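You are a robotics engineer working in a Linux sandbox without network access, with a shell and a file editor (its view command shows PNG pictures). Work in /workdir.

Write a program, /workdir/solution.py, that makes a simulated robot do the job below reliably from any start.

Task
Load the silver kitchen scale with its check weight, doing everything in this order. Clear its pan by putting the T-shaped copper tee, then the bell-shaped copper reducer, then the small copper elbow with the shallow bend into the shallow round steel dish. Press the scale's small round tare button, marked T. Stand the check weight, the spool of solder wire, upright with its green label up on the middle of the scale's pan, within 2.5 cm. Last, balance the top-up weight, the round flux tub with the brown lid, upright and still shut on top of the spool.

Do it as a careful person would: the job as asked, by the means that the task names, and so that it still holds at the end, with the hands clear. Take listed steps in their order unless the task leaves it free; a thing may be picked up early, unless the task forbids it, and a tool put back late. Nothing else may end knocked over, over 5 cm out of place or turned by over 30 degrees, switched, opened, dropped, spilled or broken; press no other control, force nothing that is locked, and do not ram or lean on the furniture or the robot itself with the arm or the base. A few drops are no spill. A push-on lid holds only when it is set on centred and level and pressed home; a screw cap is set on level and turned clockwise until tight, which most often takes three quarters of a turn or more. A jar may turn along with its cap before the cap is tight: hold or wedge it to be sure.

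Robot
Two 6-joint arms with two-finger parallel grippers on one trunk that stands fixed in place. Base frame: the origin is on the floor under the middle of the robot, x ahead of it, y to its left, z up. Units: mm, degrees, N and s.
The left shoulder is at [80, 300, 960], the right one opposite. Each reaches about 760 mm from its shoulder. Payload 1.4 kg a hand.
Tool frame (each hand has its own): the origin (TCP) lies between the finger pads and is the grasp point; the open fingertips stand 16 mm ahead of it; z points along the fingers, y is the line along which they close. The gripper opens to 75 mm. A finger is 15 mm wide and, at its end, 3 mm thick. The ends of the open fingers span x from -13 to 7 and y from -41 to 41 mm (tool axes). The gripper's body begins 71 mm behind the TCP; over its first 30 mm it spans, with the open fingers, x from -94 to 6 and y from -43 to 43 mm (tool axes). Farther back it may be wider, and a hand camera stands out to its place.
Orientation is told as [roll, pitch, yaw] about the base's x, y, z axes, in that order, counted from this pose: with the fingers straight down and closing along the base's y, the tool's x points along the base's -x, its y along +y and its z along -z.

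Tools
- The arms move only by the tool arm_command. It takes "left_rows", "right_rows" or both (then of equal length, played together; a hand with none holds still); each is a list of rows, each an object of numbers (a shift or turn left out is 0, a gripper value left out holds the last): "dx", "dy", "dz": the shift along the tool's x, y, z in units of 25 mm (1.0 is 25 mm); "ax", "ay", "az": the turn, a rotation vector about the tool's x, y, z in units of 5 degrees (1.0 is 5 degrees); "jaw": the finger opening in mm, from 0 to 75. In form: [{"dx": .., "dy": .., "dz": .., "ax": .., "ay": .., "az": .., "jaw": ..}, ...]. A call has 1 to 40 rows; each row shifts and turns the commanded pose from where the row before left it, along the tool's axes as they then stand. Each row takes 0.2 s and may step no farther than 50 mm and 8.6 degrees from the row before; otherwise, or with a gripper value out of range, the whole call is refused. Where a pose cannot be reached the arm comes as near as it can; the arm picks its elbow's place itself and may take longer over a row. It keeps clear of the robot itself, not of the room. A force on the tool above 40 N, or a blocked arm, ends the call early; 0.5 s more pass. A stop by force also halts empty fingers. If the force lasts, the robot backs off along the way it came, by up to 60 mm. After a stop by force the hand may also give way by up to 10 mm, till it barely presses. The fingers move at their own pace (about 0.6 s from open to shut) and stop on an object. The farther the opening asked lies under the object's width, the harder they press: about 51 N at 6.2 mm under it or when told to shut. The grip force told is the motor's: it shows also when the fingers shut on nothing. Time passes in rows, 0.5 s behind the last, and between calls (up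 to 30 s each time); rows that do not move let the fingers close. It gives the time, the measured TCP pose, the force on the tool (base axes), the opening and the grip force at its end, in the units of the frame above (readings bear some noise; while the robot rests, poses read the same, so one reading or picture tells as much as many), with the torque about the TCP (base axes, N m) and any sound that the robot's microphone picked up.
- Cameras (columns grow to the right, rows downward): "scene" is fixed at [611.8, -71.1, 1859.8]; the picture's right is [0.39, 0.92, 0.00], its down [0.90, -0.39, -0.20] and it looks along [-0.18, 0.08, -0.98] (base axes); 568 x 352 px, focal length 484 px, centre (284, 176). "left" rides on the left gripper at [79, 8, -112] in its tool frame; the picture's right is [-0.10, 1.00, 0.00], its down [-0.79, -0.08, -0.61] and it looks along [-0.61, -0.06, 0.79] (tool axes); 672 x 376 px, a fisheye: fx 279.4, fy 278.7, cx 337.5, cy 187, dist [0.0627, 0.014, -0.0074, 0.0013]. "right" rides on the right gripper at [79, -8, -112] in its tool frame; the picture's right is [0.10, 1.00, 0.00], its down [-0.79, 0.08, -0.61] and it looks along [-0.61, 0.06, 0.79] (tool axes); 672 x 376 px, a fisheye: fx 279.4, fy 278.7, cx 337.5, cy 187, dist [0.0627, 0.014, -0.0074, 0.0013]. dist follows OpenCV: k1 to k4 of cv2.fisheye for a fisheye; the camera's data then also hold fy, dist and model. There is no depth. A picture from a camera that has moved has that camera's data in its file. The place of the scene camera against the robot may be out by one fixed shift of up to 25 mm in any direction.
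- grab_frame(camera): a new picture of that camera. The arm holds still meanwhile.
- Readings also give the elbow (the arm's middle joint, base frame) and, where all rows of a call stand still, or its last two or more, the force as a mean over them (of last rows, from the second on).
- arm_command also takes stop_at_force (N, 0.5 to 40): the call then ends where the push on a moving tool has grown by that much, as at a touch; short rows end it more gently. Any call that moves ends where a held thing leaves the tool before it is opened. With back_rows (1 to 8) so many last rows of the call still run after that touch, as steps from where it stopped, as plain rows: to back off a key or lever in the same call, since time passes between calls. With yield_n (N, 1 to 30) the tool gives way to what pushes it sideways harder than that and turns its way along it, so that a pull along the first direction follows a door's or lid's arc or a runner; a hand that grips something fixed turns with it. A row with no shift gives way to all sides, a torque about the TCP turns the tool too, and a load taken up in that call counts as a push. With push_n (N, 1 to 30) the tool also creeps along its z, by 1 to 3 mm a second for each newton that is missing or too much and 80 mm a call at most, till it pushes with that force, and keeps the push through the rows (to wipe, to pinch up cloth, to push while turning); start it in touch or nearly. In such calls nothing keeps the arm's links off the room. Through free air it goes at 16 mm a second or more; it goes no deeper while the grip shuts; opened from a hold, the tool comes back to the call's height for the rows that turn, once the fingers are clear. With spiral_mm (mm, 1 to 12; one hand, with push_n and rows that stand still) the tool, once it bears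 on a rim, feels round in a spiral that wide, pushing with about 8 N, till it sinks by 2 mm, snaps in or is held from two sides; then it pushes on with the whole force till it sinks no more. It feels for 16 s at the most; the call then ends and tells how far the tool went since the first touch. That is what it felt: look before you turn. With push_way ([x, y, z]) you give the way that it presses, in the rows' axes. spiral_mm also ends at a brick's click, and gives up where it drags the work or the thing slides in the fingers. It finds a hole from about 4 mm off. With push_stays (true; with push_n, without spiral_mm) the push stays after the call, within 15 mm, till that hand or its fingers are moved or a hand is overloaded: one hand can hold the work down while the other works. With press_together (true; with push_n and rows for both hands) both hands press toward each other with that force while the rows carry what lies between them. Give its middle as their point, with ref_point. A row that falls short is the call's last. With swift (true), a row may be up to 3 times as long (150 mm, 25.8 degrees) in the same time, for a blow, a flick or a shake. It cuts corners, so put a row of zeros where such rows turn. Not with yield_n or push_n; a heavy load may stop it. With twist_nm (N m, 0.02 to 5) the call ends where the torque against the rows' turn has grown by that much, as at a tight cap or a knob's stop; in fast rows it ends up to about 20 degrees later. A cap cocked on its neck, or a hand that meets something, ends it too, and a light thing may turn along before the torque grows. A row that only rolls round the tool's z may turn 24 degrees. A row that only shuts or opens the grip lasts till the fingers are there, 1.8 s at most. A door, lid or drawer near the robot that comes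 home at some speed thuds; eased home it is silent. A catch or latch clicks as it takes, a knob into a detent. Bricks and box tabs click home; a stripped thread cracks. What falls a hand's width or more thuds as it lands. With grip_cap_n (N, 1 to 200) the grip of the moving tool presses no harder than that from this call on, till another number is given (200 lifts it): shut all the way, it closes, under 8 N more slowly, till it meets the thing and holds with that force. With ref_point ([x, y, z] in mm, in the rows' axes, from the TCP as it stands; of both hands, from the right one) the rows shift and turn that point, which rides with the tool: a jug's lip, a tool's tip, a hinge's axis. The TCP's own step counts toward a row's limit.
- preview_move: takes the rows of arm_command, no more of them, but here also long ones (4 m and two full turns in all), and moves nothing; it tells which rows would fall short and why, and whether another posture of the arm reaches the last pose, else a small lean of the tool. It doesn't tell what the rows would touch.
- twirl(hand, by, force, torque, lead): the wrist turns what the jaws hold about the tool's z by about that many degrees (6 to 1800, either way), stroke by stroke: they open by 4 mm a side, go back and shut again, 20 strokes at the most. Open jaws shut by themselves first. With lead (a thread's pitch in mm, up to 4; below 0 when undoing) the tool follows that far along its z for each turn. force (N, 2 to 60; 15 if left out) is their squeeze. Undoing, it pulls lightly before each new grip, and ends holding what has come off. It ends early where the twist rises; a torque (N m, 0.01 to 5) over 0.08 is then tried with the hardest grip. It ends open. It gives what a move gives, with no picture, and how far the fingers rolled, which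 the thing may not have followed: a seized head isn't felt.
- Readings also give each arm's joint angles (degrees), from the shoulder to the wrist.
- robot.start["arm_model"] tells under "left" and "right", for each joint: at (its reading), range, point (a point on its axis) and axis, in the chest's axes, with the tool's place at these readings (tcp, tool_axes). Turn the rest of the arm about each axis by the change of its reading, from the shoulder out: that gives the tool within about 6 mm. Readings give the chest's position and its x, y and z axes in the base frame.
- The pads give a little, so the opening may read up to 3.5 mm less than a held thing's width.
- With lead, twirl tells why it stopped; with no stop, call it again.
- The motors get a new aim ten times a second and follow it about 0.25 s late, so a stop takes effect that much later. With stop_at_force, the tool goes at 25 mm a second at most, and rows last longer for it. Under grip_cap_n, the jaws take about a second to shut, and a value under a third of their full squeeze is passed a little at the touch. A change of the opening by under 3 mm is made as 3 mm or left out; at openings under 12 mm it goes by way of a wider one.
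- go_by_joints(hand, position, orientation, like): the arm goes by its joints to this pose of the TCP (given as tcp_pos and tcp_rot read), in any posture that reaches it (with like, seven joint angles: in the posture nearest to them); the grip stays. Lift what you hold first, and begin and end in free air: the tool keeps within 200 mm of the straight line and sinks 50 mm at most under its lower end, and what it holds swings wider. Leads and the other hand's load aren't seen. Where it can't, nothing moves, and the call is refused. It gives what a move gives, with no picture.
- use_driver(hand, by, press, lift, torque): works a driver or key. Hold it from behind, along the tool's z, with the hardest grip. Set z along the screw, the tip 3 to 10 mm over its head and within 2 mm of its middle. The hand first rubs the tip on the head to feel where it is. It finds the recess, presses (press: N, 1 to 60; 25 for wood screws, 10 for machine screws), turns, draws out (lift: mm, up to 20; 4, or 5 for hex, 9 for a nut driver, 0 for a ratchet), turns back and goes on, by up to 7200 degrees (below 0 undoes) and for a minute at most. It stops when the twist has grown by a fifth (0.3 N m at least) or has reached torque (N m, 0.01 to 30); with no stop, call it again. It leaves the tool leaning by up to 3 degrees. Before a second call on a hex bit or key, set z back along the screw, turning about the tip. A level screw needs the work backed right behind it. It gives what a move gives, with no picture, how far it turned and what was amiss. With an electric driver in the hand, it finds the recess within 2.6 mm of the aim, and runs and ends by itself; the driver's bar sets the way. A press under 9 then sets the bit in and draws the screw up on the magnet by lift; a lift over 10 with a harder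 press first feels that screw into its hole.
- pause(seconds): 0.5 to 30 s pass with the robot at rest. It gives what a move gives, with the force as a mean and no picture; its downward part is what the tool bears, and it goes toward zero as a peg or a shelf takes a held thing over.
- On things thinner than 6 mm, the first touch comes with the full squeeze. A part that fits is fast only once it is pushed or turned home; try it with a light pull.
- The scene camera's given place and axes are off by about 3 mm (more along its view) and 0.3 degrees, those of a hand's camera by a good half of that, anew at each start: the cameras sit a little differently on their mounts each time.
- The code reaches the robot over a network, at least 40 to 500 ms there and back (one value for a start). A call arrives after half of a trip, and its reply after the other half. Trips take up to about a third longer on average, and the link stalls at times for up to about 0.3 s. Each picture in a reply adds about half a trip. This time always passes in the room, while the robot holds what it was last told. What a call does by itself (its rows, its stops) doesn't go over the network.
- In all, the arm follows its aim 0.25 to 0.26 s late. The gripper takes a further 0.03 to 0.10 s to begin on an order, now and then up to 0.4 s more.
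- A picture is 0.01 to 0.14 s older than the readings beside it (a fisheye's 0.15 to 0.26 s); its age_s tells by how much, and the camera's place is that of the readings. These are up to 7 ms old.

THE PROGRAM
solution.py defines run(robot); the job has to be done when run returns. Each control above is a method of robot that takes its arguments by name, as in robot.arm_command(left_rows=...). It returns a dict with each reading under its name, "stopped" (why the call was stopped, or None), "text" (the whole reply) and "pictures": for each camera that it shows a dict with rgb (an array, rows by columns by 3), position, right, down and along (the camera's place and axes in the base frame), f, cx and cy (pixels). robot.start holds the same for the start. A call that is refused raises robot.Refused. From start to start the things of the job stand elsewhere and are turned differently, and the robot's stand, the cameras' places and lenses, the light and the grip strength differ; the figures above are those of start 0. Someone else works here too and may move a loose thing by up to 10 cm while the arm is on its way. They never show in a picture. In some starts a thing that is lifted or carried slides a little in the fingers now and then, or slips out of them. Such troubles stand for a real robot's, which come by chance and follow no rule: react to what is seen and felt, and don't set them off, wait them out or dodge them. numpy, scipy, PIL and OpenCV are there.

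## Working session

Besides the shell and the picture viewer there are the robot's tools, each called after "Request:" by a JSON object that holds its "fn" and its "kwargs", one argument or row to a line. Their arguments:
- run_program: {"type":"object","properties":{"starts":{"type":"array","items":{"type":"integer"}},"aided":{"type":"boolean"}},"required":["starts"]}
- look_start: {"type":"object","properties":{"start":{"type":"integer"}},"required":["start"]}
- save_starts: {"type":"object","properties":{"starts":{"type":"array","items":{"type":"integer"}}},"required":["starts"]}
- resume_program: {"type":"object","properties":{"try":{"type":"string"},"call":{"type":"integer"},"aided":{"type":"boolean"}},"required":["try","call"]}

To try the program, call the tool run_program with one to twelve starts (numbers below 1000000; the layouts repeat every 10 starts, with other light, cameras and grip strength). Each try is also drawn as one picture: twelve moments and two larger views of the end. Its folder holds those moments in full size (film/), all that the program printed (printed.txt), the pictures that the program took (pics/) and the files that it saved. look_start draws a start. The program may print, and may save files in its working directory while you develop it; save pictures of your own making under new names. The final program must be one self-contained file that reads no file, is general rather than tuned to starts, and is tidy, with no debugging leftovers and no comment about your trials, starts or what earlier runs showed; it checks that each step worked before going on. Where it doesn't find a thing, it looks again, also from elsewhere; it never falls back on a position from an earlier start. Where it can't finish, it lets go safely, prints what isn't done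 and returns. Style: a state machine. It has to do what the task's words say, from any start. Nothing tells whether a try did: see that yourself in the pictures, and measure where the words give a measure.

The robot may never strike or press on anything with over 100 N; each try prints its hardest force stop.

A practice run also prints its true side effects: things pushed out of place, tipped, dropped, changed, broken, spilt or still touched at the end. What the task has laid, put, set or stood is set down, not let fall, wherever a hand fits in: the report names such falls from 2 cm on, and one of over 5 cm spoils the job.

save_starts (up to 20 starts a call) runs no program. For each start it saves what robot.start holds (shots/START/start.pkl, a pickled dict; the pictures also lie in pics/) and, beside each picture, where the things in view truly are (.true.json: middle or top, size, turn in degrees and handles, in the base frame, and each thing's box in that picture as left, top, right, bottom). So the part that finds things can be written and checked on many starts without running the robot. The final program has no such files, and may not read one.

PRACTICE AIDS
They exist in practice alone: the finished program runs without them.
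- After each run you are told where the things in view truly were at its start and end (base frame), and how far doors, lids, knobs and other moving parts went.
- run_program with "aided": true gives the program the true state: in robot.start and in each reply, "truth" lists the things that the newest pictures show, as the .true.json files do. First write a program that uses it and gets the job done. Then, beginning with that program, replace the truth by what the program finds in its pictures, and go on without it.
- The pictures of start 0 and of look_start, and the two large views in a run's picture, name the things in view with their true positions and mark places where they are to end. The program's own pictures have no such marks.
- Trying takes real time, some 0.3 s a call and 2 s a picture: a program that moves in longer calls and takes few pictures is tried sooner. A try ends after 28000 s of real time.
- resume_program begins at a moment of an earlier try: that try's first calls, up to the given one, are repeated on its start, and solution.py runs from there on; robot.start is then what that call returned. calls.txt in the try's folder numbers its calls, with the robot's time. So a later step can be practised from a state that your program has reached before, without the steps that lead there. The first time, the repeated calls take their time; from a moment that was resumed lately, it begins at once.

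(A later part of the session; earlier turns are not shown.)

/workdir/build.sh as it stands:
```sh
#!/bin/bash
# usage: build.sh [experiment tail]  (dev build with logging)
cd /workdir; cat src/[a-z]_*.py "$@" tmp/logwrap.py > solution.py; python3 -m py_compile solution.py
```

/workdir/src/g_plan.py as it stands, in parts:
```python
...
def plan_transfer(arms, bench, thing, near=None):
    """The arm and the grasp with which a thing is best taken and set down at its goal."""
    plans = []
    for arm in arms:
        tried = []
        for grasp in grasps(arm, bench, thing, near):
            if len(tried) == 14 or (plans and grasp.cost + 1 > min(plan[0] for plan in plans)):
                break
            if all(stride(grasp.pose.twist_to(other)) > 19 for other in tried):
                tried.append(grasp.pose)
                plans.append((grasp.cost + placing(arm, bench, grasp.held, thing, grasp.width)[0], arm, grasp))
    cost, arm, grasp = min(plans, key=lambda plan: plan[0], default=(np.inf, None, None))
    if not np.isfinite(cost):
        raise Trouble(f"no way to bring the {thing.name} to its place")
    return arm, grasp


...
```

```bash
cd /workdir && cat src/h_job.py; cat tmp/logwrap.py
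```

```text
SURVEY_ORDER = ["scale", "dish", "spool", "tub", "reducer", "tee", "elbow"]
STEPS = {"tee": "put the tee into the dish", "reducer": "put the reducer into the dish",
         "elbow": "put the elbow into the dish", "tare": "press the tare button",
         "spool": "stand the spool on the middle of the pan", "tub": "balance the tub on the spool"}
DESTINATION = {"tee": "dish", "reducer": "dish", "elbow": "dish", "spool": "scale", "tub": "spool"}
SQUEEZE = {"tee": 30, "reducer": 30, "elbow": 30, "spool": 200, "tub": 200}
WEIGHT = {"tee": 0.6, "reducer": 0.8, "elbow": 0.2, "spool": 4.6, "tub": 1.7}
PRESS_FORCE = 5.0
NUDGE = 5.0
MOST_TRIES = 6
AT_REST, IN_QUESTION, IN_HAND = (1, 0, 0, 1), (3, 0, 0, 5), (5, 5, 8, 8)


class Job:
    """The state machine: each state is a method that gives the next one."""

    def __init__(self, robot):
        self.robot, self.bench = robot, Bench()
        self.arms = [Arm(robot, side) for side in ("left", "right")]
        self.arm = self.step = self.grasp = self.held = self.origin = self.target = None
        self.missing, self.tared, self.tries = list(SURVEY_ORDER), False, Counter()

    def run(self):
        state = self.clear_view
        while state:
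            try:
                state = state()
            except (Trouble, self.robot.Refused) as trouble:
                print(f"Trouble in {state.__name__} ({self.step}): {trouble}")
                self.tries["trouble"] += 1
                state = self.recover if self.tries["trouble"] < 4 * MOST_TRIES else self.report()

    # Seeing

    def scene(self):
        return Camera(self.robot.grab_frame(camera="scene")["pictures"]["scene"])

    def look(self, *in_question):
        """Refine the hand's pose, the things and the load by the hand's camera.

        Gives the picture and, by name, how well each thing that should be in sight fits it.
        """
        things = self.bench.but()
        slack = [IN_QUESTION if thing.name in in_question else AT_REST for thing in things]
        if self.held:
            things, slack = things + [self.held.at(self.arm.pose @ self.held)], slack + [IN_HAND]
        camera, fitted = self.arm.look(things, slack)
        match, share = Outline(camera, fitted).agreement(camera, len(fitted))
        for thing, fits in zip(fitted, match > 0.2):
            if self.held and thing.name == self.held.name:
                self.held = thing.at(self.arm.pose.inverse() @ thing) if fits else self.held
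            elif fits:
                self.bench.things[thing.name] = thing
        return camera, {thing.name: m for thing, m, s in zip(fitted, match, share) if s > 0.15}

    def confirm(self, name):
        """Look at a thing, and search round about if it isn't where it was."""
        for _ in range(2):
            camera, matches = self.look(name)
            if matches.get(name, 1) > CONVINCING[name] + 0.1:
                return
            others = self.bench.but(name)
            carried = [self.held.at(self.arm.pose @ self.held)] if self.held else []
            score, thing = max((self.bench.seek(view, name, *self.bench.zone(name), others + carried)
                                for view in (camera, self.scene())), key=lambda result: result[0])
            if score < CONVINCING[name]:
                break
            if apart(thing.middle(), self.bench[name].middle()) < 8:
                return
            print(f"The {name} has been moved.")
            self.bench.put(thing)
        raise Trouble(f"lost sight of the {name}")

    def done(self, step):
        if step == "tare":
            return self.tared
        if step not in self.bench.things or DESTINATION[step] not in self.bench.things or step in self.missing:
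            return False
        middle = self.bench[step].middle()
        return self.bench.in_dish(middle) if step in FITTINGS else apart(middle, spots_for(self.bench, step)[0][0]) < 16

    # Moving

    def travel(self, goal, margin=18, speed=130):
        obstacles = Obstacles(self.bench.but(), self.bench["scale"].p[2])
        opening = self.arm.width if self.held else max(self.arm.width, self.arm.jaw)
        self.arm.go(*route(self.arm, goal, hand_balls(opening, self.held), obstacles, margin), speed=speed)

    def park(self, arm):
        """Take a hand up and aside, out of the scene camera's view of the work."""
        azimuth = np.sign(arm.linkage.base[1]) * (30 + 8 * min(self.tries["search"], 3))
        goal = Pose(arm.linkage.base + 250 * yawed(azimuth)[:, 0] + 90 * UP, tool_axes(azimuth, 15))
        if np.linalg.norm(goal.p - arm.pose.p) < 25:
            return
        arm.jaw = FULL_OPENING / 2
        if arm is self.arm:
            self.travel(goal, margin=30, speed=170)
        else:
            arm.go(arm.pose.shifted(UP * shortfall(arm.pose.p[2], goal.p[2] - 70)), goal, speed=170)

    def lookout(self, point):
        """Bring the hand to a safe height, from where its camera sees round a point, and look."""
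        azimuth = self.arm.bearing(point)
        out = np.clip(apart(point, self.arm.linkage.base) - 190, 240, 380)
        place = np.r_[self.arm.linkage.base[:2], self.bench["scale"].p[2] + 145] + out * yawed(azimuth)[:, 0]
        self.arm.go(Pose(place, tool_axes(azimuth, 20)), speed=170)
        return self.look()[0]

    def find_hand(self):
        """Before an arm comes near anything, learn from a lookout where its hand truly is."""
        if not self.arm.error.sights:
            self.lookout(self.bench["scale"].p)
        if not self.arm.error.sights:
            raise Trouble("the hand's camera does not find the things")

    @staticmethod
    def backed_off(pose, way):
        return pose.shifted(way * (0.25 * UP - pose.R[:, 2]))

    @staticmethod
    def level_back(pose, way):
        return pose.shifted(-way * yawed(heading(pose.R[:, 2]))[:, 0])

    def slide_off_lid(self):
        """The open fingers may cling to the tub's lid: draw them back and down, which presses it onto its support."""
        for back, down in ((17, 13), (12, 20), (12, 20)):
            if np.linalg.norm(self.arm.pose.p - self.bench["tub"].point(GRIPS["tub"][0].spot)) < 27:
                self.arm.go(self.level_back(self.arm.pose, back).shifted(-UP * down), speed=20, touching=True)
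                self.look("tub")

    def withdraw(self, way):
        if self.step == "tub" and self.arm.width > LID_RADIUS * 1.9:
            self.slide_off_lid()
        self.arm.go(self.backed_off(self.arm.pose, way), speed=45)

    def check_load(self):
        if self.arm.width < self.grasp.width - 12:
            raise Trouble(f"the {self.step} is not in the fingers")

    # States

    def clear_view(self):
        for arm in self.arms:
            self.park(arm)
        self.arm = None
        return self.survey

    def survey(self):
        stacked = self.step == "tub" and self.done("tub")
        names = [name for name in SURVEY_ORDER if not (stacked and name == "spool")]
        self.missing = self.bench.survey(self.scene(), names)
        return self.choose_step

    def choose_step(self):
        self.step = next((step for step in STEPS if not self.done(step)), None)
        if self.step is None:
            return self.report
        if {"scale", self.step, DESTINATION.get(self.step)} & set(self.missing):
            return self.search
        self.tries[self.step] += 1
        if self.tries[self.step] > MOST_TRIES:
            return self.report
        return self.aim if self.step == "tare" else self.approach

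    def search(self):
        """Look for what the scene camera didn't show from the hands' cameras, then from it once more."""
        print("Not seen:", ", ".join(self.missing))
        self.tries["search"] += 1
        if self.tries["search"] > MOST_TRIES:
            return self.report
        for self.arm in self.arms if "scale" not in self.missing else []:
            self.find_hand()
            camera = self.lookout(self.bench.zone(self.missing[0])[0])
            self.missing = self.bench.survey(camera, self.missing)
            self.park(self.arm)
            if not self.missing:
                return self.choose_step
        return self.clear_view

    def approach(self):
        """Close in on the thing in stages, with a look and a new plan at each."""
        self.arm, self.grasp = plan_transfer(self.arms, self.bench, self.bench[self.step])
        self.find_hand()
        for way, margin in ((65, 25), (24, 8)):
            for _ in range(3):
                self.arm.jaw, before = self.grasp.opening, self.grasp.pose
                self.travel(self.backed_off(before, way), margin, speed=2 * way)
                self.confirm(self.step)
                self.grasp = plan_transfer([self.arm], self.bench, self.bench[self.step], before)[1]
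                if stride(before.twist_to(self.grasp.pose)) < way / 2:
                    break
        return self.take

    def take(self):
        """Bring the fingers round the thing, check that they are there, and shut them.

        The tub's lid is wider than the jaws: they come at it level, nudge it till it lies against both, and pinch it there.
        """
        arm, name = self.arm, self.step
        relative = self.bench[name].inverse() @ self.grasp.pose
        leeway = vec(3.5, 4, 3) if name in ("tee", "elbow") else vec(5, 5, 4)
        for _ in range(5):
            goal = self.bench[name] @ relative
            arm.go(*[self.level_back(goal, way) for way in ((12, -NUDGE) if name == "tub" else (0,))], speed=25)
            if self.look(name)[1].get(name, 1) < CONVINCING[name] - 0.1:
                raise Trouble(f"the {name} is not between the fingers")
            goal = self.bench[name] @ relative
            if np.all(np.abs((goal.p - arm.pose.p) @ yawed(heading(goal.R[:, 2]))) < leeway):
                break
            self.withdraw(16)
        else:
            raise Trouble("the hand does not come to its place")
        arm.grip(0, SQUEEZE[name])
        if abs(arm.width - self.grasp.width) > (2 if name == "tub" else 7):
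            raise Trouble(f"the fingers shut to {arm.width:.0f} mm instead of {self.grasp.width}")
        self.origin, self.held = self.bench.things.pop(name), self.grasp.held
        return self.lift

    def lift(self):
        """Raise the load straight up, and see that the soft arm has really got there.

        The move ends a little downward, as an arm that sags behind an upward move counts as blocked.
        """
        goal = self.arm.pose.shifted(UP * (34 if self.step == "spool" else 24))
        self.arm.bear(WEIGHT[self.step], self.held.middle())
        for _ in range(3):
            self.arm.go(goal.shifted(UP * 10), goal, speed=35)
            self.check_load()
            if goal.p[2] - self.arm.pose.p[2] < 6:
                self.look()
                return self.carry
        raise Trouble(f"the {self.step} does not come up")

    def plan_place(self):
        self.target = placing(self.arm, self.bench, self.held, self.origin, self.arm.width, self.target)[1]
        if self.target is None:
            raise Trouble(f"no way to set the {self.step} down with this grip")
        return self.target.shifted(UP * (34 if self.step in FITTINGS else 14))

    def carry(self):
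        """Bring the load to just above its place, as a look from there confirms it."""
        self.target = None
        above = self.plan_place()
        for _ in range(4):
            self.travel(above, margin=12, speed=80)
            self.check_load()
            self.confirm(DESTINATION[self.step])
            above = self.plan_place()
            if apart(above.p, self.arm.pose.p) < 9 and stride(above.twist_to(self.arm.pose)) < 25:
                return self.set_down
        raise Trouble(f"the {self.step} does not come over its place")

    def set_down(self):
        self.arm.go(self.target.shifted(UP * 10), self.target.shifted(-UP * 2), speed=25, touching=True)
        self.check_load()
        self.confirm(DESTINATION[self.step])
        load = self.held.at(self.arm.pose @ self.held)
        spots = spots_for(self.bench, self.step)[0]
        if apart(spots, load.middle()).min() > 9:
            self.arm.go(self.arm.pose.shifted(UP * 16), speed=35)
            self.tries[self.step] += 1
            if self.tries[self.step] > MOST_TRIES:
                raise Trouble(f"the {self.step} keeps missing its place")
            return self.carry
        gap = load.foot() - spots[0, 2]
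        self.arm.bear(0)
        self.arm.go(self.arm.pose.shifted(-UP * np.clip(gap + 2, 2, 12)), speed=8, touching=True)
        return self.let_go

    def let_go(self):
        load = self.held.at(self.arm.pose @ self.held)
        load.p[2] += self.bench.level_under(load.middle(), self.step) - load.foot()
        self.bench.things[self.step], self.held = load, None
        self.arm.grip(release_opening(self.arm.width))
        self.withdraw(40)
        self.look(self.step)
        return self.clear_view

    def aim(self):
        self.arm, self.target = plan_press(self.arms, self.bench)
        self.find_hand()
        self.arm.jaw = 0
        for height in (50, 14):
            self.travel(self.target.shifted(UP * height), margin=height / 2, speed=2.5 * height)
            self.confirm("scale")
            self.target = plan_press([self.arm], self.bench)[1]
        return self.press

    def press(self):
        """Rest the fingertips on the button and push, harder on a later try, till it clicks."""
        self.arm.go(self.target, speed=15, touching=True)
        self.tared = self.arm.heard("click")
        self.look("scale")
        tips = self.arm.pose.point(FINGERTIP)
        if apart(tips, self.bench["scale"].point(BUTTON)) < 5:
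            self.arm.push(-UP * (PRESS_FORCE + 2 * self.tries["tare"]))
            self.tared |= self.arm.heard("click")
        self.withdraw(40)
        return self.clear_view

    def recover(self):
        """Set down what the hand still holds, open it, and draw back."""
        arm, load = self.arm, self.held
        if load and arm.width > self.grasp.width - 12 and self.tries["putting back"] < 2:
            self.tries["putting back"] += 1
            home = self.origin @ load.inverse()
            self.travel(home.shifted(UP * 14), margin=12, speed=80)
            arm.go(home, speed=25, touching=True)
            arm.bear(0)
            arm.go(arm.pose.shifted(-UP * 4), speed=8, touching=True)
            self.tries["putting back"] = 0
            return self.let_go
        if load:
            self.bench.things[self.step], self.held = load.at(arm.pose @ load), None
            arm.bear(0)
        if arm and self.grasp and self.step != "tare" and arm.width > 5:
            arm.grip(max(self.grasp.opening, arm.jaw))
        if arm:
            self.withdraw(40)
        return self.clear_view

    def report(self):
        undone = [words for step, words in STEPS.items() if not self.done(step)]
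        print("Not done: " + "; ".join(undone) if undone else "The job is done.")


def run(robot):
    Job(robot).run()


import pickle as _pickle, time as _time, traceback as _tb
np.set_printoptions(precision=1, suppress=True, linewidth=200)
_dbg = open('dbg.txt', 'w'); _looks = []; _clock = [0]; _job = [None]
def _d(*a): print(*a, file=_dbg, flush=True)
class _Rec:
    def __init__(s, robot):
        s._r = robot; s.start = robot.start; s.Refused = robot.Refused; s.log = [('start', {}, robot.start)]
    def __getattr__(s, name):
        def f(**k):
            r = getattr(s._r, name)(**k); s.log.append((name, k, r)); _clock[0] = r.get('clock', _clock[0])
            extra = [l for l in r['text'].split('\n') if name == 'arm_command' and not l.startswith(('left', 'right', 'chest', 'clock', 'stops so'))]
            if extra: _d('    !', len(s.log) - 1, extra)
            return r
        return f
def _n(): return len(_job[0].robot.log) - 1
def _wrap(cls, name, after, before=None):
    f = getattr(cls, name)
    def g(s, *a, **k):
        if before: before(s, a, k)
        r = f(s, *a, **k); after(s, r, a, k); return r
    g.__name__ = name; setattr(cls, name, g)
def _look(s, r, a, k):
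    cam, fitted = r; m, sh = Outline(cam, fitted).agreement(cam, len(fitted))
    _looks.append((_n(), s.side, cam.p, cam.R, [(t.name, t.p, t.R) for t in fitted], [(t.name, t.p, t.R) for t in a[0]], s.pose.p, s.pose.R))
    e = s.error.predict(s.q)[0]
    _d(f'    look {_n()} s{cam.score:.0f} err', e[:3], np.degrees(e[3:]), ' '.join(f'{t.name[:3]}{x*100:.0f}/{y*100:.0f}' + (f'd{np.linalg.norm(t.p-o.p):.0f}' if np.linalg.norm(t.p-o.p) > 1.5 else '') for t, o, x, y in zip(fitted, a[0], m, sh) if y > .05))
_wrap(Arm, 'look', _look)
_wrap(Arm, 'go', lambda s, r, a, k: _d(f'    go {_n()} to', a[-1].p, 'miss', s.pose.p - a[-1].p, f'{np.degrees(np.linalg.norm(s.pose.twist_to(a[-1])[3:])):.1f} ln{np.degrees(np.arccos(-s.pose.R[2,2])):.0f} w{s.width} F', np.array(s.reply[s.side + '_ft_force'])))
_wrap(Arm, 'grip', lambda s, r, a, k: _d(f'    grip {_n()}', a, s.width, s.reply[s.side + '_grip_force']))
_wrap(Bench, 'seek', lambda s, r, a, k: _d(f'    seek {a[1]} {r[0]:.2f}', r[1].p, round(heading(r[1].R[:, 0])), round(r[1].R[2, 2])))
for _name, _f in list(vars(Job).items()):
    if _name in 'clear_view survey search approach take lift carry set_down let_go aim press recover report'.split():
        _wrap(Job, _name, lambda *a: None, lambda s, a, k, _name=_name: _d(_name, s.step, s.arm and s.arm.side, 'call', _n(), 't', _clock[0]))
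def run(robot):
    rec = _Rec(robot); job = _job[0] = Job(rec)
    try: job.run()
    except BaseException: _d(_tb.format_exc()); raise
    finally:
        for n, k, r in rec.log:
            for p in r.get('pictures', {}).values(): p['rgb'] = cv2.imencode('.png', np.ascontiguousarray(p['rgb']))[1]
        _pickle.dump(rec.log, open('log.pkl', 'wb')); _pickle.dump(_looks, open('looks.pkl', 'wb'))
```

```bash
cd /workdir && sed -i 's/if len(tried) == 14 or (plans and grasp.cost + 1 > min/if len(tried) == 14 or (tried and grasp.cost + 1 > min/' src/g_plan.py && grep -n "len(tried)" src/g_plan.py && ./build.sh && cat tmp/plan_test.py && time python3 tmp/plan_test.py 3
```

```text
151:            if len(tried) == 14 or (tried and grasp.cost + 1 > min(plan[0] for plan in plans)):
from dev import *
def desc(arm,p):
    q=arm.linkage.joints(p); lean=np.degrees(np.arccos(-p.R[2,2])); 
    return f'{arm.side[0]} az{heading(p.R[:,1])-90-arm.bearing(p.p):4.0f} ln{lean:3.0f} tl{np.degrees(np.arcsin(p.R[2,1])):3.0f} sp{arm.linkage.spare(q):3.0f}'
def job(a):
    i,seed=a
    class R: start=start_of(i)
    arms=[Arm(R,s) for s in ('left','right')]; B=Bench()
    for t in truth_things(i): B.put(t)
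    out=f'{i} '
    if seed:
        rng=np.random.default_rng(seed)
        for _ in range(100):
            d=yawed(rng.uniform(0,360))[:,0]*rng.uniform(50,100); p=B['dish'].p+d
            if SHAPES['scale'][0][1][0].distance(B['scale'].own(p)+UP*10)>80 and apart(p,B['tub'].p)>118: break
        B['dish'].p=p; out+=f'dish {p[:2]} r{apart(p,arms[0].linkage.base):.0f}'
    for n in ('tee','reducer','elbow','tare','spool','tub'):
        t0=time.time()
        if seed and n=='tare': break
        if n=='tare': arm,p=plan_press(arms,B); out+='\n   tare '+desc(arm,p); continue
        try: arm,g=plan_transfer(arms,B,B[n])
        except Trouble as e: out+=f'\n   {n} FAIL {e}'; del B.things[n]; continue
        th=B[n]; gg=Obstacles(B.but('tub') if n=='tub' else B.but(),890).gaps(g.pose[None],hand_balls(g.opening)); del B.things[n]
        c,p=placing(arm,B,g.held,th,g.width); t1=time.time()-t0
        gp=Obstacles(B.but(),890,DESTINATION[n]).gaps(p[None],hand_balls(release_opening(g.width),g.held))
        arm.read=g.pose.shifted(UP*20); arm.q=arm.linkage.joints(arm.read); t0=time.time(); ob=Obstacles(B.but(),890); balls=hand_balls(g.width,g.held)
        try:
            r=route(arm,p.shifted(UP*(34 if n in FITTINGS else 14)),balls,ob,12); P=Pose([x.p for x in r],[x.R for x in r])
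            rs=f'route top {P.p[:,2].max():.0f} gap {np.minimum(*ob.gaps(P,balls)).min():.0f} sp {arm.linkage.spare(arm.linkage.joints(P)).min():.0f}'
        except Trouble as e: rs='FAIL '+str(e)
        B.things[n]=g.held.at(p@g.held)
        if not seed or g.cost+c>8 or 'FAIL' in rs:
          out+=f'\n   {n:7} c{g.cost:4.1f} w{g.width} o{g.opening:.0f} {desc(arm,g.pose)} gap{gg[1][0]:3.0f} | c{c:4.1f} {desc(arm,p)} gap{gp[1][0]:3.0f} at{((B[n].middle()-B[DESTINATION[n]].p)[:2]).round().astype(int)} {rs} t{t1:.1f} {time.time()-t0:.1f}'
    print(out,flush=True)
if __name__=='__main__':
    import multiprocessing as mp
    jobs=[(i,0) for i in map(int,sys.argv[1].split(','))] if len(sys.argv)<3 else [(k%10,k+1) for k in range(int(sys.argv[2]))]
    mp.Pool(2).map(job,jobs,1)
3 
   tee     c 0.8 w38 o58 l az  21 ln 46 tl  0 sp 67 gap  6 | c 2.7 l az  -0 ln 46 tl  0 sp 42 gap  6 at[ 6 24] route top 967 gap 11 sp 35 t4.6 0.3
   reducer c 0.4 w43 o63 l az   0 ln 43 tl  0 sp 70 gap 10 | c 3.3 l az  -8 ln 43 tl  0 sp 33 gap  4 at[  6 -30] route top 974 gap 11 sp 24 t2.6 0.3
   elbow   c 0.1 w21 o41 l az  45 ln 34 tl  0 sp 42 gap  8 | c 0.7 l az   0 ln 34 tl  0 sp 37 gap  5 at[-36   0] route top 970 gap 12 sp 28 t1.2 0.2
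   tare l az   0 ln 24 tl  0 sp 41
   spool   c 1.5 w58 o75 l az   0 ln 46 tl  0 sp 43 gap  9 | c 0.0 l az  -0 ln 46 tl  0 sp 70 gap 40 at[18  0] route top 950 gap 11 sp 39 t0.1 0.3
   tub     c 0.0 w74 o75 l az   0 ln 43 tl  0 sp 38 gap 40 | c 0.0 l az   0 ln 43 tl  0 sp 60 gap 40 at[0 0] route top 995 gap 11 sp 41 t0.1 0.3
real	0m10.496s
user	0m15.849s
sys	0m0.614s
```

Request:
{"fn": "run_program", "kwargs": {
  "starts": [1,2,7,9]
}}

```text
start 1: the program ran to its end; ended at 344 s after 135 calls; force stops 0; side effects: none; picture: runs/022_start1/film.png
truly, at the start (base frame, mm): copper tee middle [558.0, 117.0, 919.0], turned 90.0 degrees; steel parts dish middle [589.0, 258.0, 911.0], turned 81.0 degrees; copper reducer coupling middle [472.0, 39.0, 942.0], turned 70.0 degrees; shallow copper elbow middle [495.0, 125.0, 917.0], turned 90.0 degrees; kitchen scale tare button middle [424.0, 15.0, 909.0], slid to -0.0 (shut 0.0, open 2.0); solder wire spool middle [490.0, -142.0, 911.0], turned 90.0 degrees; kitchen scale pan top [528.0, 70.0, 908.0], turned -90.0 degrees; flux tub middle [410.0, 260.0, 908.0], turned 90.0 degrees; flux tub lid middle [410.0, 260.0, 924.0], turned 90.0 degrees; kitchen scale middle [510.0, 70.0, 899.0], turned -90.0 degrees; tape measure middle [660.0, -130.0, 923.0], turned 120.0 degrees; eighth bend of the thin copper strip middle [370.0, 591.0, 890.0], turned to -0.0 degrees (shut 0.0, open 70.0); seventh bend of the thin copper strip middle [407.0, 592.0, 890.0], turned to -0.0 degrees (shut 0.0, open 70.0); sixth bend of the thin copper strip middle [443.0, 592.0, 890.0], turned to -0.0 degrees (shut 0.0, open 70.0); fifth bend of the thin copper strip middle [479.0, 593.0, 890.0], turned to -0.0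 degrees (shut 0.0, open 70.0); thin copper strip middle [515.0, 593.0, 890.0], turned 90.0 degrees
truly, at the end (base frame, mm): copper tee middle [597.0, 288.0, 915.0], turned 87.0 degrees; steel parts dish middle [589.0, 258.0, 911.0], turned 81.0 degrees; copper reducer coupling middle [592.0, 235.0, 938.0], turned 117.0 degrees; shallow copper elbow middle [557.0, 258.0, 913.0], turned 70.0 degrees; kitchen scale tare button middle [424.0, 15.0, 909.0], slid to -0.0 (shut 0.0, open 2.0); solder wire spool middle [501.0, 52.0, 929.0], turned 126.0 degrees; kitchen scale pan top [528.0, 70.0, 908.0], turned -90.0 degrees; flux tub middle [528.0, 71.0, 968.0], turned 68.0 degrees; flux tub lid middle [528.0, 71.0, 984.0], turned 68.0 degrees
truly, parts that move: kitchen scale tare button slides from 0 (shut) to 2 (open) mm: -0 at the start, -0 to 2 on the way, -0 at the end; eighth bend of the thin copper strip turns from 0 (shut) to 70 (open) degrees: -0 at the start, -0 to -0 on the way, -0 at the end; seventh bend of the thin copper strip turns from 0 (shut) to 70 (open) degrees: -0 at the start, -0 to -0 on the way, -0 at the end; sixth bend of the thin copper strip turns from 0 (shut) to 70 (open) degrees: -0 at the start, -0 to -0 on the way, -0 at the end; fifth bend of the thin copper strip turns from 0 (shut) to 70 (open) degrees: -0 at the start, -0 to -0 on the way, -0 at the end; fourth bend of the thin copper strip turns from 0 (shut) to 70 (open) degrees: -0 at the start, -0 to -0 on the way, -0 at the end; third bend of the thin copper strip turns from 0 (shut) to 70 (open) degrees: -0 at the start, -0 to -0 on the way, -0 at the end; first bend of the thin copper strip turns from 0 (shut) to 70 (open) degrees: -0 at the start, -0 to -0 on the way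, -0 at the end
The reducer has been moved.
Trouble in carry (reducer): stopped in row 6 (left hand): the held thing left the tool
The job is done.

start 2: the program ran to its end; ended at 318 s after 127 calls; force stops 0; side effects: none; picture: runs/022_start2/film.png
truly, at the start (base frame, mm): copper tee middle [558.0, 67.0, 919.0], turned 90.0 degrees; steel parts dish middle [544.0, 206.0, 911.0], turned 174.0 degrees; copper reducer coupling middle [467.0, -2.0, 942.0], turned 96.0 degrees; shallow copper elbow middle [495.0, 75.0, 917.0], turned 90.0 degrees; kitchen scale tare button middle [424.0, -35.0, 909.0], slid to -0.0 (shut 0.0, open 2.0); solder wire spool middle [520.0, -207.0, 911.0], turned 90.0 degrees; kitchen scale pan top [528.0, 20.0, 908.0], turned -90.0 degrees; flux tub middle [410.0, 210.0, 908.0], turned 90.0 degrees; flux tub lid middle [410.0, 210.0, 924.0], turned 90.0 degrees; eighth bend of the thin copper strip middle [370.0, 541.0, 890.0], turned to -0.0 degrees (shut 0.0, open 70.0); seventh bend of the thin copper strip middle [407.0, 542.0, 890.0], turned to -0.0 degrees (shut 0.0, open 70.0); sixth bend of the thin copper strip middle [443.0, 542.0, 890.0], turned to -0.0 degrees (shut 0.0, open 70.0); fifth bend of the thin copper strip middle [479.0, 543.0, 890.0], turned to -0.0 degrees (shut 0.0, open 70.0); thin copper strip middle [515.0, 543.0, 890.0], turned 90.0 degrees; fourth bend of the thin copper strip middle [551.0, 544.0, 890.0], turned to -0.0 degrees (shut 0.0, open 70.0); kitchen scale middle [510.0, 20.0, 899.0], turned -90.0 degrees
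truly, at the end (base frame, mm): copper tee middle [563.0, 233.0, 915.0], turned 85.0 degrees; steel parts dish middle [544.0, 206.0, 911.0], turned 174.0 degrees; copper reducer coupling middle [557.0, 176.0, 938.0], turned 86.0 degrees; shallow copper elbow middle [516.0, 205.0, 913.0], turned 56.0 degrees; kitchen scale tare button middle [424.0, -35.0, 909.0], slid to -0.0 (shut 0.0, open 2.0); solder wire spool middle [502.0, 6.0, 929.0], turned 121.0 degrees; kitchen scale pan top [528.0, 20.0, 908.0], turned -90.0 degrees; flux tub middle [528.0, 25.0, 968.0], turned 73.0 degrees; eighth bend of the thin copper strip middle [370.0, 541.0, 890.0], turned to -0.0 degrees (shut 0.0, open 70.0); seventh bend of the thin copper strip middle [407.0, 542.0, 890.0], turned to -0.0 degrees (shut 0.0, open 70.0); sixth bend of the thin copper strip middle [443.0, 542.0, 890.0], turned to -0.0 degrees (shut 0.0, open 70.0); fifth bend of the thin copper strip middle [479.0, 543.0, 890.0], turned to -0.0 degrees (shut 0.0, open 70.0); thin copper strip middle [515.0, 543.0, 890.0], turned 90.0 degrees; fourth bend of the thin copper strip middle [551.0, 544.0, 890.0], turned to -0.0 degrees (shut 0.0, open 70.0); first bend of the large copper sheet middle [578.0, 600.0, 890.0], turned to -0.0 degrees (shut 0.0, open 45.0); second bend of the large copper sheet middle [578.0, 657.0, 890.0], turned to -0.0 degrees (shut 0.0, open 45.0)
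truly, parts that move: kitchen scale tare button slides from 0 (shut) to 2 (open) mm: -0 at the start, -0 to 2 on the way, -0 at the end; eighth bend of the thin copper strip turns from 0 (shut) to 70 (open) degrees: -0 at the start, -0 to -0 on the way, -0 at the end; seventh bend of the thin copper strip turns from 0 (shut) to 70 (open) degrees: -0 at the start, -0 to -0 on the way, -0 at the end; sixth bend of the thin copper strip turns from 0 (shut) to 70 (open) degrees: -0 at the start, -0 to -0 on the way, -0 at the end; fifth bend of the thin copper strip turns from 0 (shut) to 70 (open) degrees: -0 at the start, -0 to -0 on the way, -0 at the end; fourth bend of the thin copper strip turns from 0 (shut) to 70 (open) degrees: -0 at the start, -0 to -0 on the way, -0 at the end; third bend of the thin copper strip turns from 0 (shut) to 70 (open) degrees: -0 at the start, -0 to -0 on the way, -0 at the end; second bend of the thin copper strip turns from 0 (shut) to 70 (open) degrees: -0 at the start, -0 to -0 on the way, -0 at the end
Trouble in lift (tee): stopped in row 6 (left hand): the held thing left the tool
The job is done.

start 7: the program ran to its end; ended at 312 s after 118 calls; force stops 0; side effects: none; picture: runs/022_start7/film.png
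truly, at the start (base frame, mm): copper tee middle [508.0, 17.0, 919.0], turned 90.0 degrees; steel parts dish middle [588.0, 169.0, 911.0], turned -18.0 degrees; copper reducer coupling middle [441.0, -59.0, 942.0], turned 24.0 degrees; shallow copper elbow middle [445.0, 25.0, 917.0], turned 90.0 degrees; kitchen scale tare button middle [374.0, -85.0, 909.0], slid to -0.0 (shut 0.0, open 2.0); solder wire spool middle [461.0, -259.0, 911.0], turned 90.0 degrees; kitchen scale pan top [478.0, -30.0, 908.0], turned -90.0 degrees; flux tub middle [360.0, 160.0, 908.0], turned 90.0 degrees; eighth bend of the thin copper strip middle [320.0, 491.0, 890.0], turned to -0.0 degrees (shut 0.0, open 70.0); seventh bend of the thin copper strip middle [357.0, 492.0, 890.0], turned to -0.0 degrees (shut 0.0, open 70.0); sixth bend of the thin copper strip middle [393.0, 492.0, 890.0], turned to -0.0 degrees (shut 0.0, open 70.0); fifth bend of the thin copper strip middle [429.0, 493.0, 890.0], turned to -0.0 degrees (shut 0.0, open 70.0); thin copper strip middle [465.0, 493.0, 890.0], turned 90.0 degrees; tape measure middle [610.0, -230.0, 923.0], turned 120.0 degrees; fourth bend of the thin copper strip middle [501.0, 494.0, 890.0], turned to -0.0 degrees (shut 0.0, open 70.0); third bend of the thin copper strip middle [537.0, 494.0, 890.0], turned to -0.0 degrees (shut 0.0, open 70.0)
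truly, at the end (base frame, mm): copper tee middle [611.0, 188.0, 915.0], turned 73.0 degrees; steel parts dish middle [588.0, 169.0, 911.0], turned -18.0 degrees; copper reducer coupling middle [590.0, 142.0, 938.0], turned 11.0 degrees; shallow copper elbow middle [564.0, 180.0, 913.0], turned 51.0 degrees; kitchen scale tare button middle [374.0, -85.0, 909.0], slid to -0.0 (shut 0.0, open 2.0); solder wire spool middle [457.0, -39.0, 929.0], turned 118.0 degrees; kitchen scale pan top [478.0, -30.0, 908.0], turned -90.0 degrees; flux tub middle [485.0, -24.0, 968.0], turned 63.0 degrees; fifth bend of the thin copper strip middle [429.0, 493.0, 890.0], turned to -0.0 degrees (shut 0.0, open 70.0); thin copper strip middle [465.0, 493.0, 890.0], turned 90.0 degrees; fourth bend of the thin copper strip middle [501.0, 494.0, 890.0], turned to -0.0 degrees (shut 0.0, open 70.0); third bend of the thin copper strip middle [537.0, 494.0, 890.0], turned to -0.0 degrees (shut 0.0, open 70.0); first bend of the large copper sheet middle [528.0, 550.0, 890.0], turned to -0.0 degrees (shut 0.0, open 45.0); second bend of the thin copper strip middle [573.0, 495.0, 890.0], turned to -0.0 degrees (shut 0.0, open 70.0); second bend of the large copper sheet middle [528.0, 607.0, 890.0], turned to -0.0 degrees (shut 0.0, open 45.0); first bend of the thin copper strip middle [609.0, 496.0, 890.0], turned to -0.0 degrees (shut 0.0, open 70.0)
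truly, parts that move: kitchen scale tare button slides from 0 (shut) to 2 (open) mm: -0 at the start, -0 to 2 on the way, -0 at the end; eighth bend of the thin copper strip turns from 0 (shut) to 70 (open) degrees: -0 at the start, -0 to -0 on the way, -0 at the end; seventh bend of the thin copper strip turns from 0 (shut) to 70 (open) degrees: -0 at the start, -0 to -0 on the way, -0 at the end; sixth bend of the thin copper strip turns from 0 (shut) to 70 (open) degrees: -0 at the start, -0 to -0 on the way, -0 at the end; fifth bend of the thin copper strip turns from 0 (shut) to 70 (open) degrees: -0 at the start, -0 to -0 on the way, -0 at the end; fourth bend of the thin copper strip turns from 0 (shut) to 70 (open) degrees: -0 at the start, -0 to -0 on the way, -0 at the end; third bend of the thin copper strip turns from 0 (shut) to 70 (open) degrees: -0 at the start, -0 to -0 on the way, -0 at the end; second bend of the thin copper strip turns from 0 (shut) to 70 (open) degrees: -0 at the start, -0 to -0 on the way, -0 at the end
The job is done.

start 9: the program ran to its end; ended at 175 s after 69 calls; force stops 0; side effects: none; picture: runs/022_start9/film.png
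truly, at the start (base frame, mm): copper tee middle [558.0, 67.0, 919.0], turned 90.0 degrees; steel parts dish middle [563.0, 235.0, 911.0], turned 67.0 degrees; copper reducer coupling middle [460.0, -34.0, 942.0], turned 44.0 degrees; shallow copper elbow middle [495.0, 75.0, 917.0], turned 90.0 degrees; kitchen scale tare button middle [424.0, -35.0, 909.0], slid to -0.0 (shut 0.0, open 2.0); solder wire spool middle [434.0, -247.0, 911.0], turned 90.0 degrees; kitchen scale pan top [528.0, 20.0, 908.0], turned -90.0 degrees; flux tub middle [410.0, 210.0, 908.0], turned 90.0 degrees; flux tub lid middle [410.0, 210.0, 924.0], turned 90.0 degrees; eighth bend of the thin copper strip middle [370.0, 541.0, 890.0], turned to -0.0 degrees (shut 0.0, open 70.0); seventh bend of the thin copper strip middle [407.0, 542.0, 890.0], turned to -0.0 degrees (shut 0.0, open 70.0); sixth bend of the thin copper strip middle [443.0, 542.0, 890.0], turned to -0.0 degrees (shut 0.0, open 70.0); fifth bend of the thin copper strip middle [479.0, 543.0, 890.0], turned to -0.0 degrees (shut 0.0, open 70.0); thin copper strip middle [515.0, 543.0, 890.0], turned 90.0 degrees; kitchen scale middle [510.0, 20.0, 899.0], turned -90.0 degrees; fourth bend of the thin copper strip middle [551.0, 544.0, 890.0], turned to -0.0 degrees (shut 0.0, open 70.0)
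truly, at the end (base frame, mm): copper tee middle [570.0, 265.0, 915.0], turned 84.0 degrees; steel parts dish middle [563.0, 235.0, 911.0], turned 67.0 degrees; copper reducer coupling middle [577.0, 208.0, 938.0], turned 34.0 degrees; shallow copper elbow middle [528.0, 235.0, 913.0], turned 51.0 degrees; kitchen scale tare button middle [424.0, -35.0, 909.0], slid to -0.0 (shut 0.0, open 2.0); solder wire spool middle [434.0, -247.0, 911.0], turned 90.0 degrees; kitchen scale pan top [528.0, 20.0, 908.0], turned -90.0 degrees; flux tub middle [410.0, 210.0, 908.0], turned 90.0 degrees; flux tub lid middle [410.0, 210.0, 924.0], turned 90.0 degrees; third bend of the thin copper strip middle [587.0, 544.0, 890.0], turned to -0.0 degrees (shut 0.0, open 70.0); first bend of the large copper sheet middle [578.0, 600.0, 890.0], turned to -0.0 degrees (shut 0.0, open 45.0); second bend of the thin copper strip middle [623.0, 545.0, 890.0], turned to -0.0 degrees (shut 0.0, open 70.0); second bend of the large copper sheet middle [578.0, 657.0, 890.0], turned to -0.0 degrees (shut 0.0, open 45.0); first bend of the thin copper strip middle [659.0, 546.0, 890.0], turned to -0.0 degrees (shut 0.0, open 70.0); third bend of the large copper sheet middle [578.0, 714.0, 890.0], turned to 0.0 degrees (shut 0.0, open 45.0)
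truly, parts that move: kitchen scale tare button slides from 0 (shut) to 2 (open) mm: -0 at the start, -0 to -0 on the way, -0 at the end; eighth bend of the thin copper strip turns from 0 (shut) to 70 (open) degrees: -0 at the start, -0 to -0 on the way, -0 at the end; seventh bend of the thin copper strip turns from 0 (shut) to 70 (open) degrees: -0 at the start, -0 to -0 on the way, -0 at the end; sixth bend of the thin copper strip turns from 0 (shut) to 70 (open) degrees: -0 at the start, -0 to -0 on the way, -0 at the end; fifth bend of the thin copper strip turns from 0 (shut) to 70 (open) degrees: -0 at the start, -0 to -0 on the way, -0 at the end; fourth bend of the thin copper strip turns from 0 (shut) to 70 (open) degrees: -0 at the start, -0 to -0 on the way, -0 at the end; third bend of the thin copper strip turns from 0 (shut) to 70 (open) degrees: -0 at the start, -0 to -0 on the way, -0 at the end; first bend of the thin copper strip turns from 0 (shut) to 70 (open) degrees: -0 at the start, -0 to -0 on the way, -0 at the end
Trouble in approach (elbow): no way to bring the elbow to its place
Trouble in approach (elbow): no way to bring the elbow to its place
Trouble in approach (elbow): no way to bring the elbow to its place
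Trouble in approach (elbow): no way to bring the elbow to its place
Trouble in approach (elbow): no way to bring the elbow to its place
Not done: put the elbow into the dish; press the tare button; stand the spool on the middle of the pan; balance the tub on the spool
```

```bash
cd /workdir && cp solution.py versions/v022.py; awk '/^approach elbow/{f=1} f' runs/022_start9/dbg.txt | cut -c1-200 | head -90
```

```text
approach elbow None call 43 t 115.6
    go 44 to [442.7  40.6 989. ] miss [-0.5 -1.5 -0.4] 0.3 ln43 w40.6 F [-2.8  4.4 -1.8]
    look 45 s130 err [-7.  -9.8 -9.9] [-2.7  2.9 -1.6] sca24/68 dis47/28 tub56/73 elb63/71 tee47/41 red58/44
    go 46 to [469.7  50.9 948.8] miss [ 1.1 -1.2  1.3] 0.2 ln43 w40.6 F [-0.8 -0.9  1.5]
    look 47 s114 err [ -5.7 -10.7  -9.8] [-2.6  2.5 -2. ] sca38/63 dis44/22 tub60/58 elb56/68 tee33/22 red65/28
take elbow left call 47 t 129.6
    go 48 to [485.6  57.5 925.3] miss [-0.4  0.5 -0.5] 0.2 ln43 w40.6 F [-0.6  0.   0.9]
    look 49 s88 err [ -5.3 -10.3  -9.7] [-2.6  2.3 -2.1] sca37/63 dis47/22 tub51/50 elb57/64 tee24/18 red74/9
    grip 50 (0, 30) 18.2 26.4
lift elbow left call 50 t 137.6
    go 51 to [485.7  58.4 946.9] miss [-1.   0.   1.5] 0.3 ln43 w18.2 F [ 1.  -3.   1.1]
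    look 52 s100 err [ -5.2  -9.6 -10. ] [-2.6  2.5 -2.1] sca33/43 dis49/31 tub61/50 tee29/21 red64/40 elb51/32d2
carry elbow left call 52 t 140.3
    go 53 to [523.3 218.9 956.4] miss [1.1 0.5 1.8] 0.6 ln37 w18.0 F [-2.3 -0.3  0.2]
    look 54 s124 err [ -3.4 -10.3  -1.7] [-2.7 -0.3 -3.2] sca28/34 dis64/47 tub86/10 tee50/51 red60/41 elb50/64d4
    go 55 to [524.7 223.3 957.8] miss [-0.2 -0.2  1.1] 0.3 ln46 w18.0 F [ 4.4 -0.8  0.4]
    look 56 s146 err [-4.6 -9.7  0.3] [-2.1 -0.9 -3.7] sca39/47 dis61/47 spo38/31 tub80/14 tee48/44 red62/40 elb54/61
set_down elbow left call 56 t 148.3
    go 57 to [517.  225.1 922.2] miss [0.5 1.  0.6] 0.1 ln46 w17.5 F [-0.1 -1.3  1.8]
    look 58 s70 err [-5.1 -9.5  1.2] [-2.2 -1.1 -3.7] sca35/44 dis64/27 spo38/29 tub58/28 tee2/9 red53/14
    go 59 to [517.1 226.2 921.3] miss [-0.9 -0.  -0.4] 0.1 ln46 w17.5 F [-0.8 -0.9  1.6]
let_go elbow left call 59 t 154.7
    grip 60 (25.5,) 25.7 0.1
    go 61 to [489.6 237.3 957.9] miss [-0.7  0.6  0.4] 0.2 ln46 w25.7 F [ 2.9 -1.1  1.1]
    look 62 s147 err [-5.1 -9.7  1.5] [-2.3 -1.2 -3.6] sca42/88 dis62/35 spo36/51 tub73/28 tee34/31 red67/35 elb18/33d3
clear_view elbow left call 62 t 158.7
    go 63 to [ 276.5  425.  1050. ] miss [-0.7 -0.7  0.3] 0.3 ln15 w37.7 F [-2.2 -2.5 -2.5]
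survey elbow None call 63 t 164.1
    seek scale 0.58 [505.8   8.3 888.9] 0 1
    seek dish 0.56 [559.9 224.5 888.9] 0 1
    seek spool 0.47 [ 463.2 -261.2  888.9] 0 1
    seek tub 0.53 [405.6 198.2 888.9] 0 1
    seek reducer 0.59 [573.7 196.5 901.9] 0 1
    seek tee 0.51 [567.3 247.6 913.9] -6 1
    seek elbow 0.46 [632.7 246.5 897.7] 89 1
approach elbow None call 64 t 164.1
recover elbow None call 64 t 164.1
clear_view elbow None call 64 t 164.1
survey elbow None call 64 t 164.1
    seek scale 0.58 [505.8   8.3 888.9] 0 1
    seek dish 0.56 [559.8 224.5 888.9] 0 1
    seek spool 0.47 [ 463.3 -261.2  888.9] 0 1
    seek tub 0.53 [406.2 199.  888.9] 0 1
    seek reducer 0.59 [573.7 196.6 901.9] 0 1
    seek tee 0.51 [567.3 247.6 913.9] -6 1
    seek elbow 0.46 [632.6 246.5 897.7] 90 1
approach elbow None call 65 t 164.1
recover elbow None call 65 t 164.1
clear_view elbow None call 65 t 164.1
survey elbow None call 65 t 164.1
    seek scale 0.58 [505.9   8.3 888.9] 0 1
    seek dish 0.56 [559.8 224.5 888.9] 0 1
    seek spool 0.47 [ 463.3 -261.2  888.9] 0 1
    seek tub 0.53 [405.6 198.2 888.9] 0 1
    seek reducer 0.58 [573.6 196.5 901.9] 0 1
    seek tee 0.51 [567.3 247.6 913.9] -6 1
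    seek elbow 0.46 [627.5 241.5 897.7] -105 1
approach elbow None call 66 t 164.1
recover elbow None call 66 t 164.1
clear_view elbow None call 66 t 164.1
survey elbow None call 66 t 164.1
    seek scale 0.58 [505.8   8.3 888.9] 0 1
    seek dish 0.56 [559.8 224.5 888.9] 0 1
    seek spool 0.47 [ 463.3 -261.2  888.9] 0 1
    seek tub 0.53 [406.2 199.1 888.9] 0 1
    seek reducer 0.59 [573.6 196.6 901.9] 0 1
    seek tee 0.51 [567.3 247.6 913.9] -6 1
    seek elbow 0.46 [627.3 242.  897.7] -106 1
approach elbow None call 67 t 164.1
recover elbow None call 67 t 164.1
clear_view elbow None call 67 t 164.1
survey elbow None call 67 t 164.1
    seek scale 0.58 [505.7   8.3 888.9] 0 1
    seek dish 0.56 [559.8 224.5 888.9] 0 1
    seek spool 0.47 [ 463.2 -261.2  888.9] 0 1
    seek tub 0.53 [405.6 198.2 888.9] 0 1
    seek reducer 0.59 [573.6 196.6 901.9] 0 1
    seek tee 0.51 [567.3 247.6 913.9] -6 1
    seek elbow 0.46 [632.5 246.6 897.7] 90 1
approach elbow None call 68 t 164.1
recover elbow None call 68 t 164.1
clear_view elbow None call 68 t 164.1
survey elbow None call 68 t 164.1
    seek scale 0.58 [505.8   8.3 888.9] 0 1
    seek dish 0.56 [559.8 224.5 888.9] 0 1
    seek spool 0.47 [ 463.3 -261.3  888.9] 0 1
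    seek tub 0.53 [406.2 199.1 888.9] 0 1
    seek reducer 0.59 [573.6 196.6 901.9] 0 1
    seek tee 0.51 [567.3 247.6 913.9] -6 1
    seek elbow 0.47 [627.4 241.4 897.7] -105 1
```

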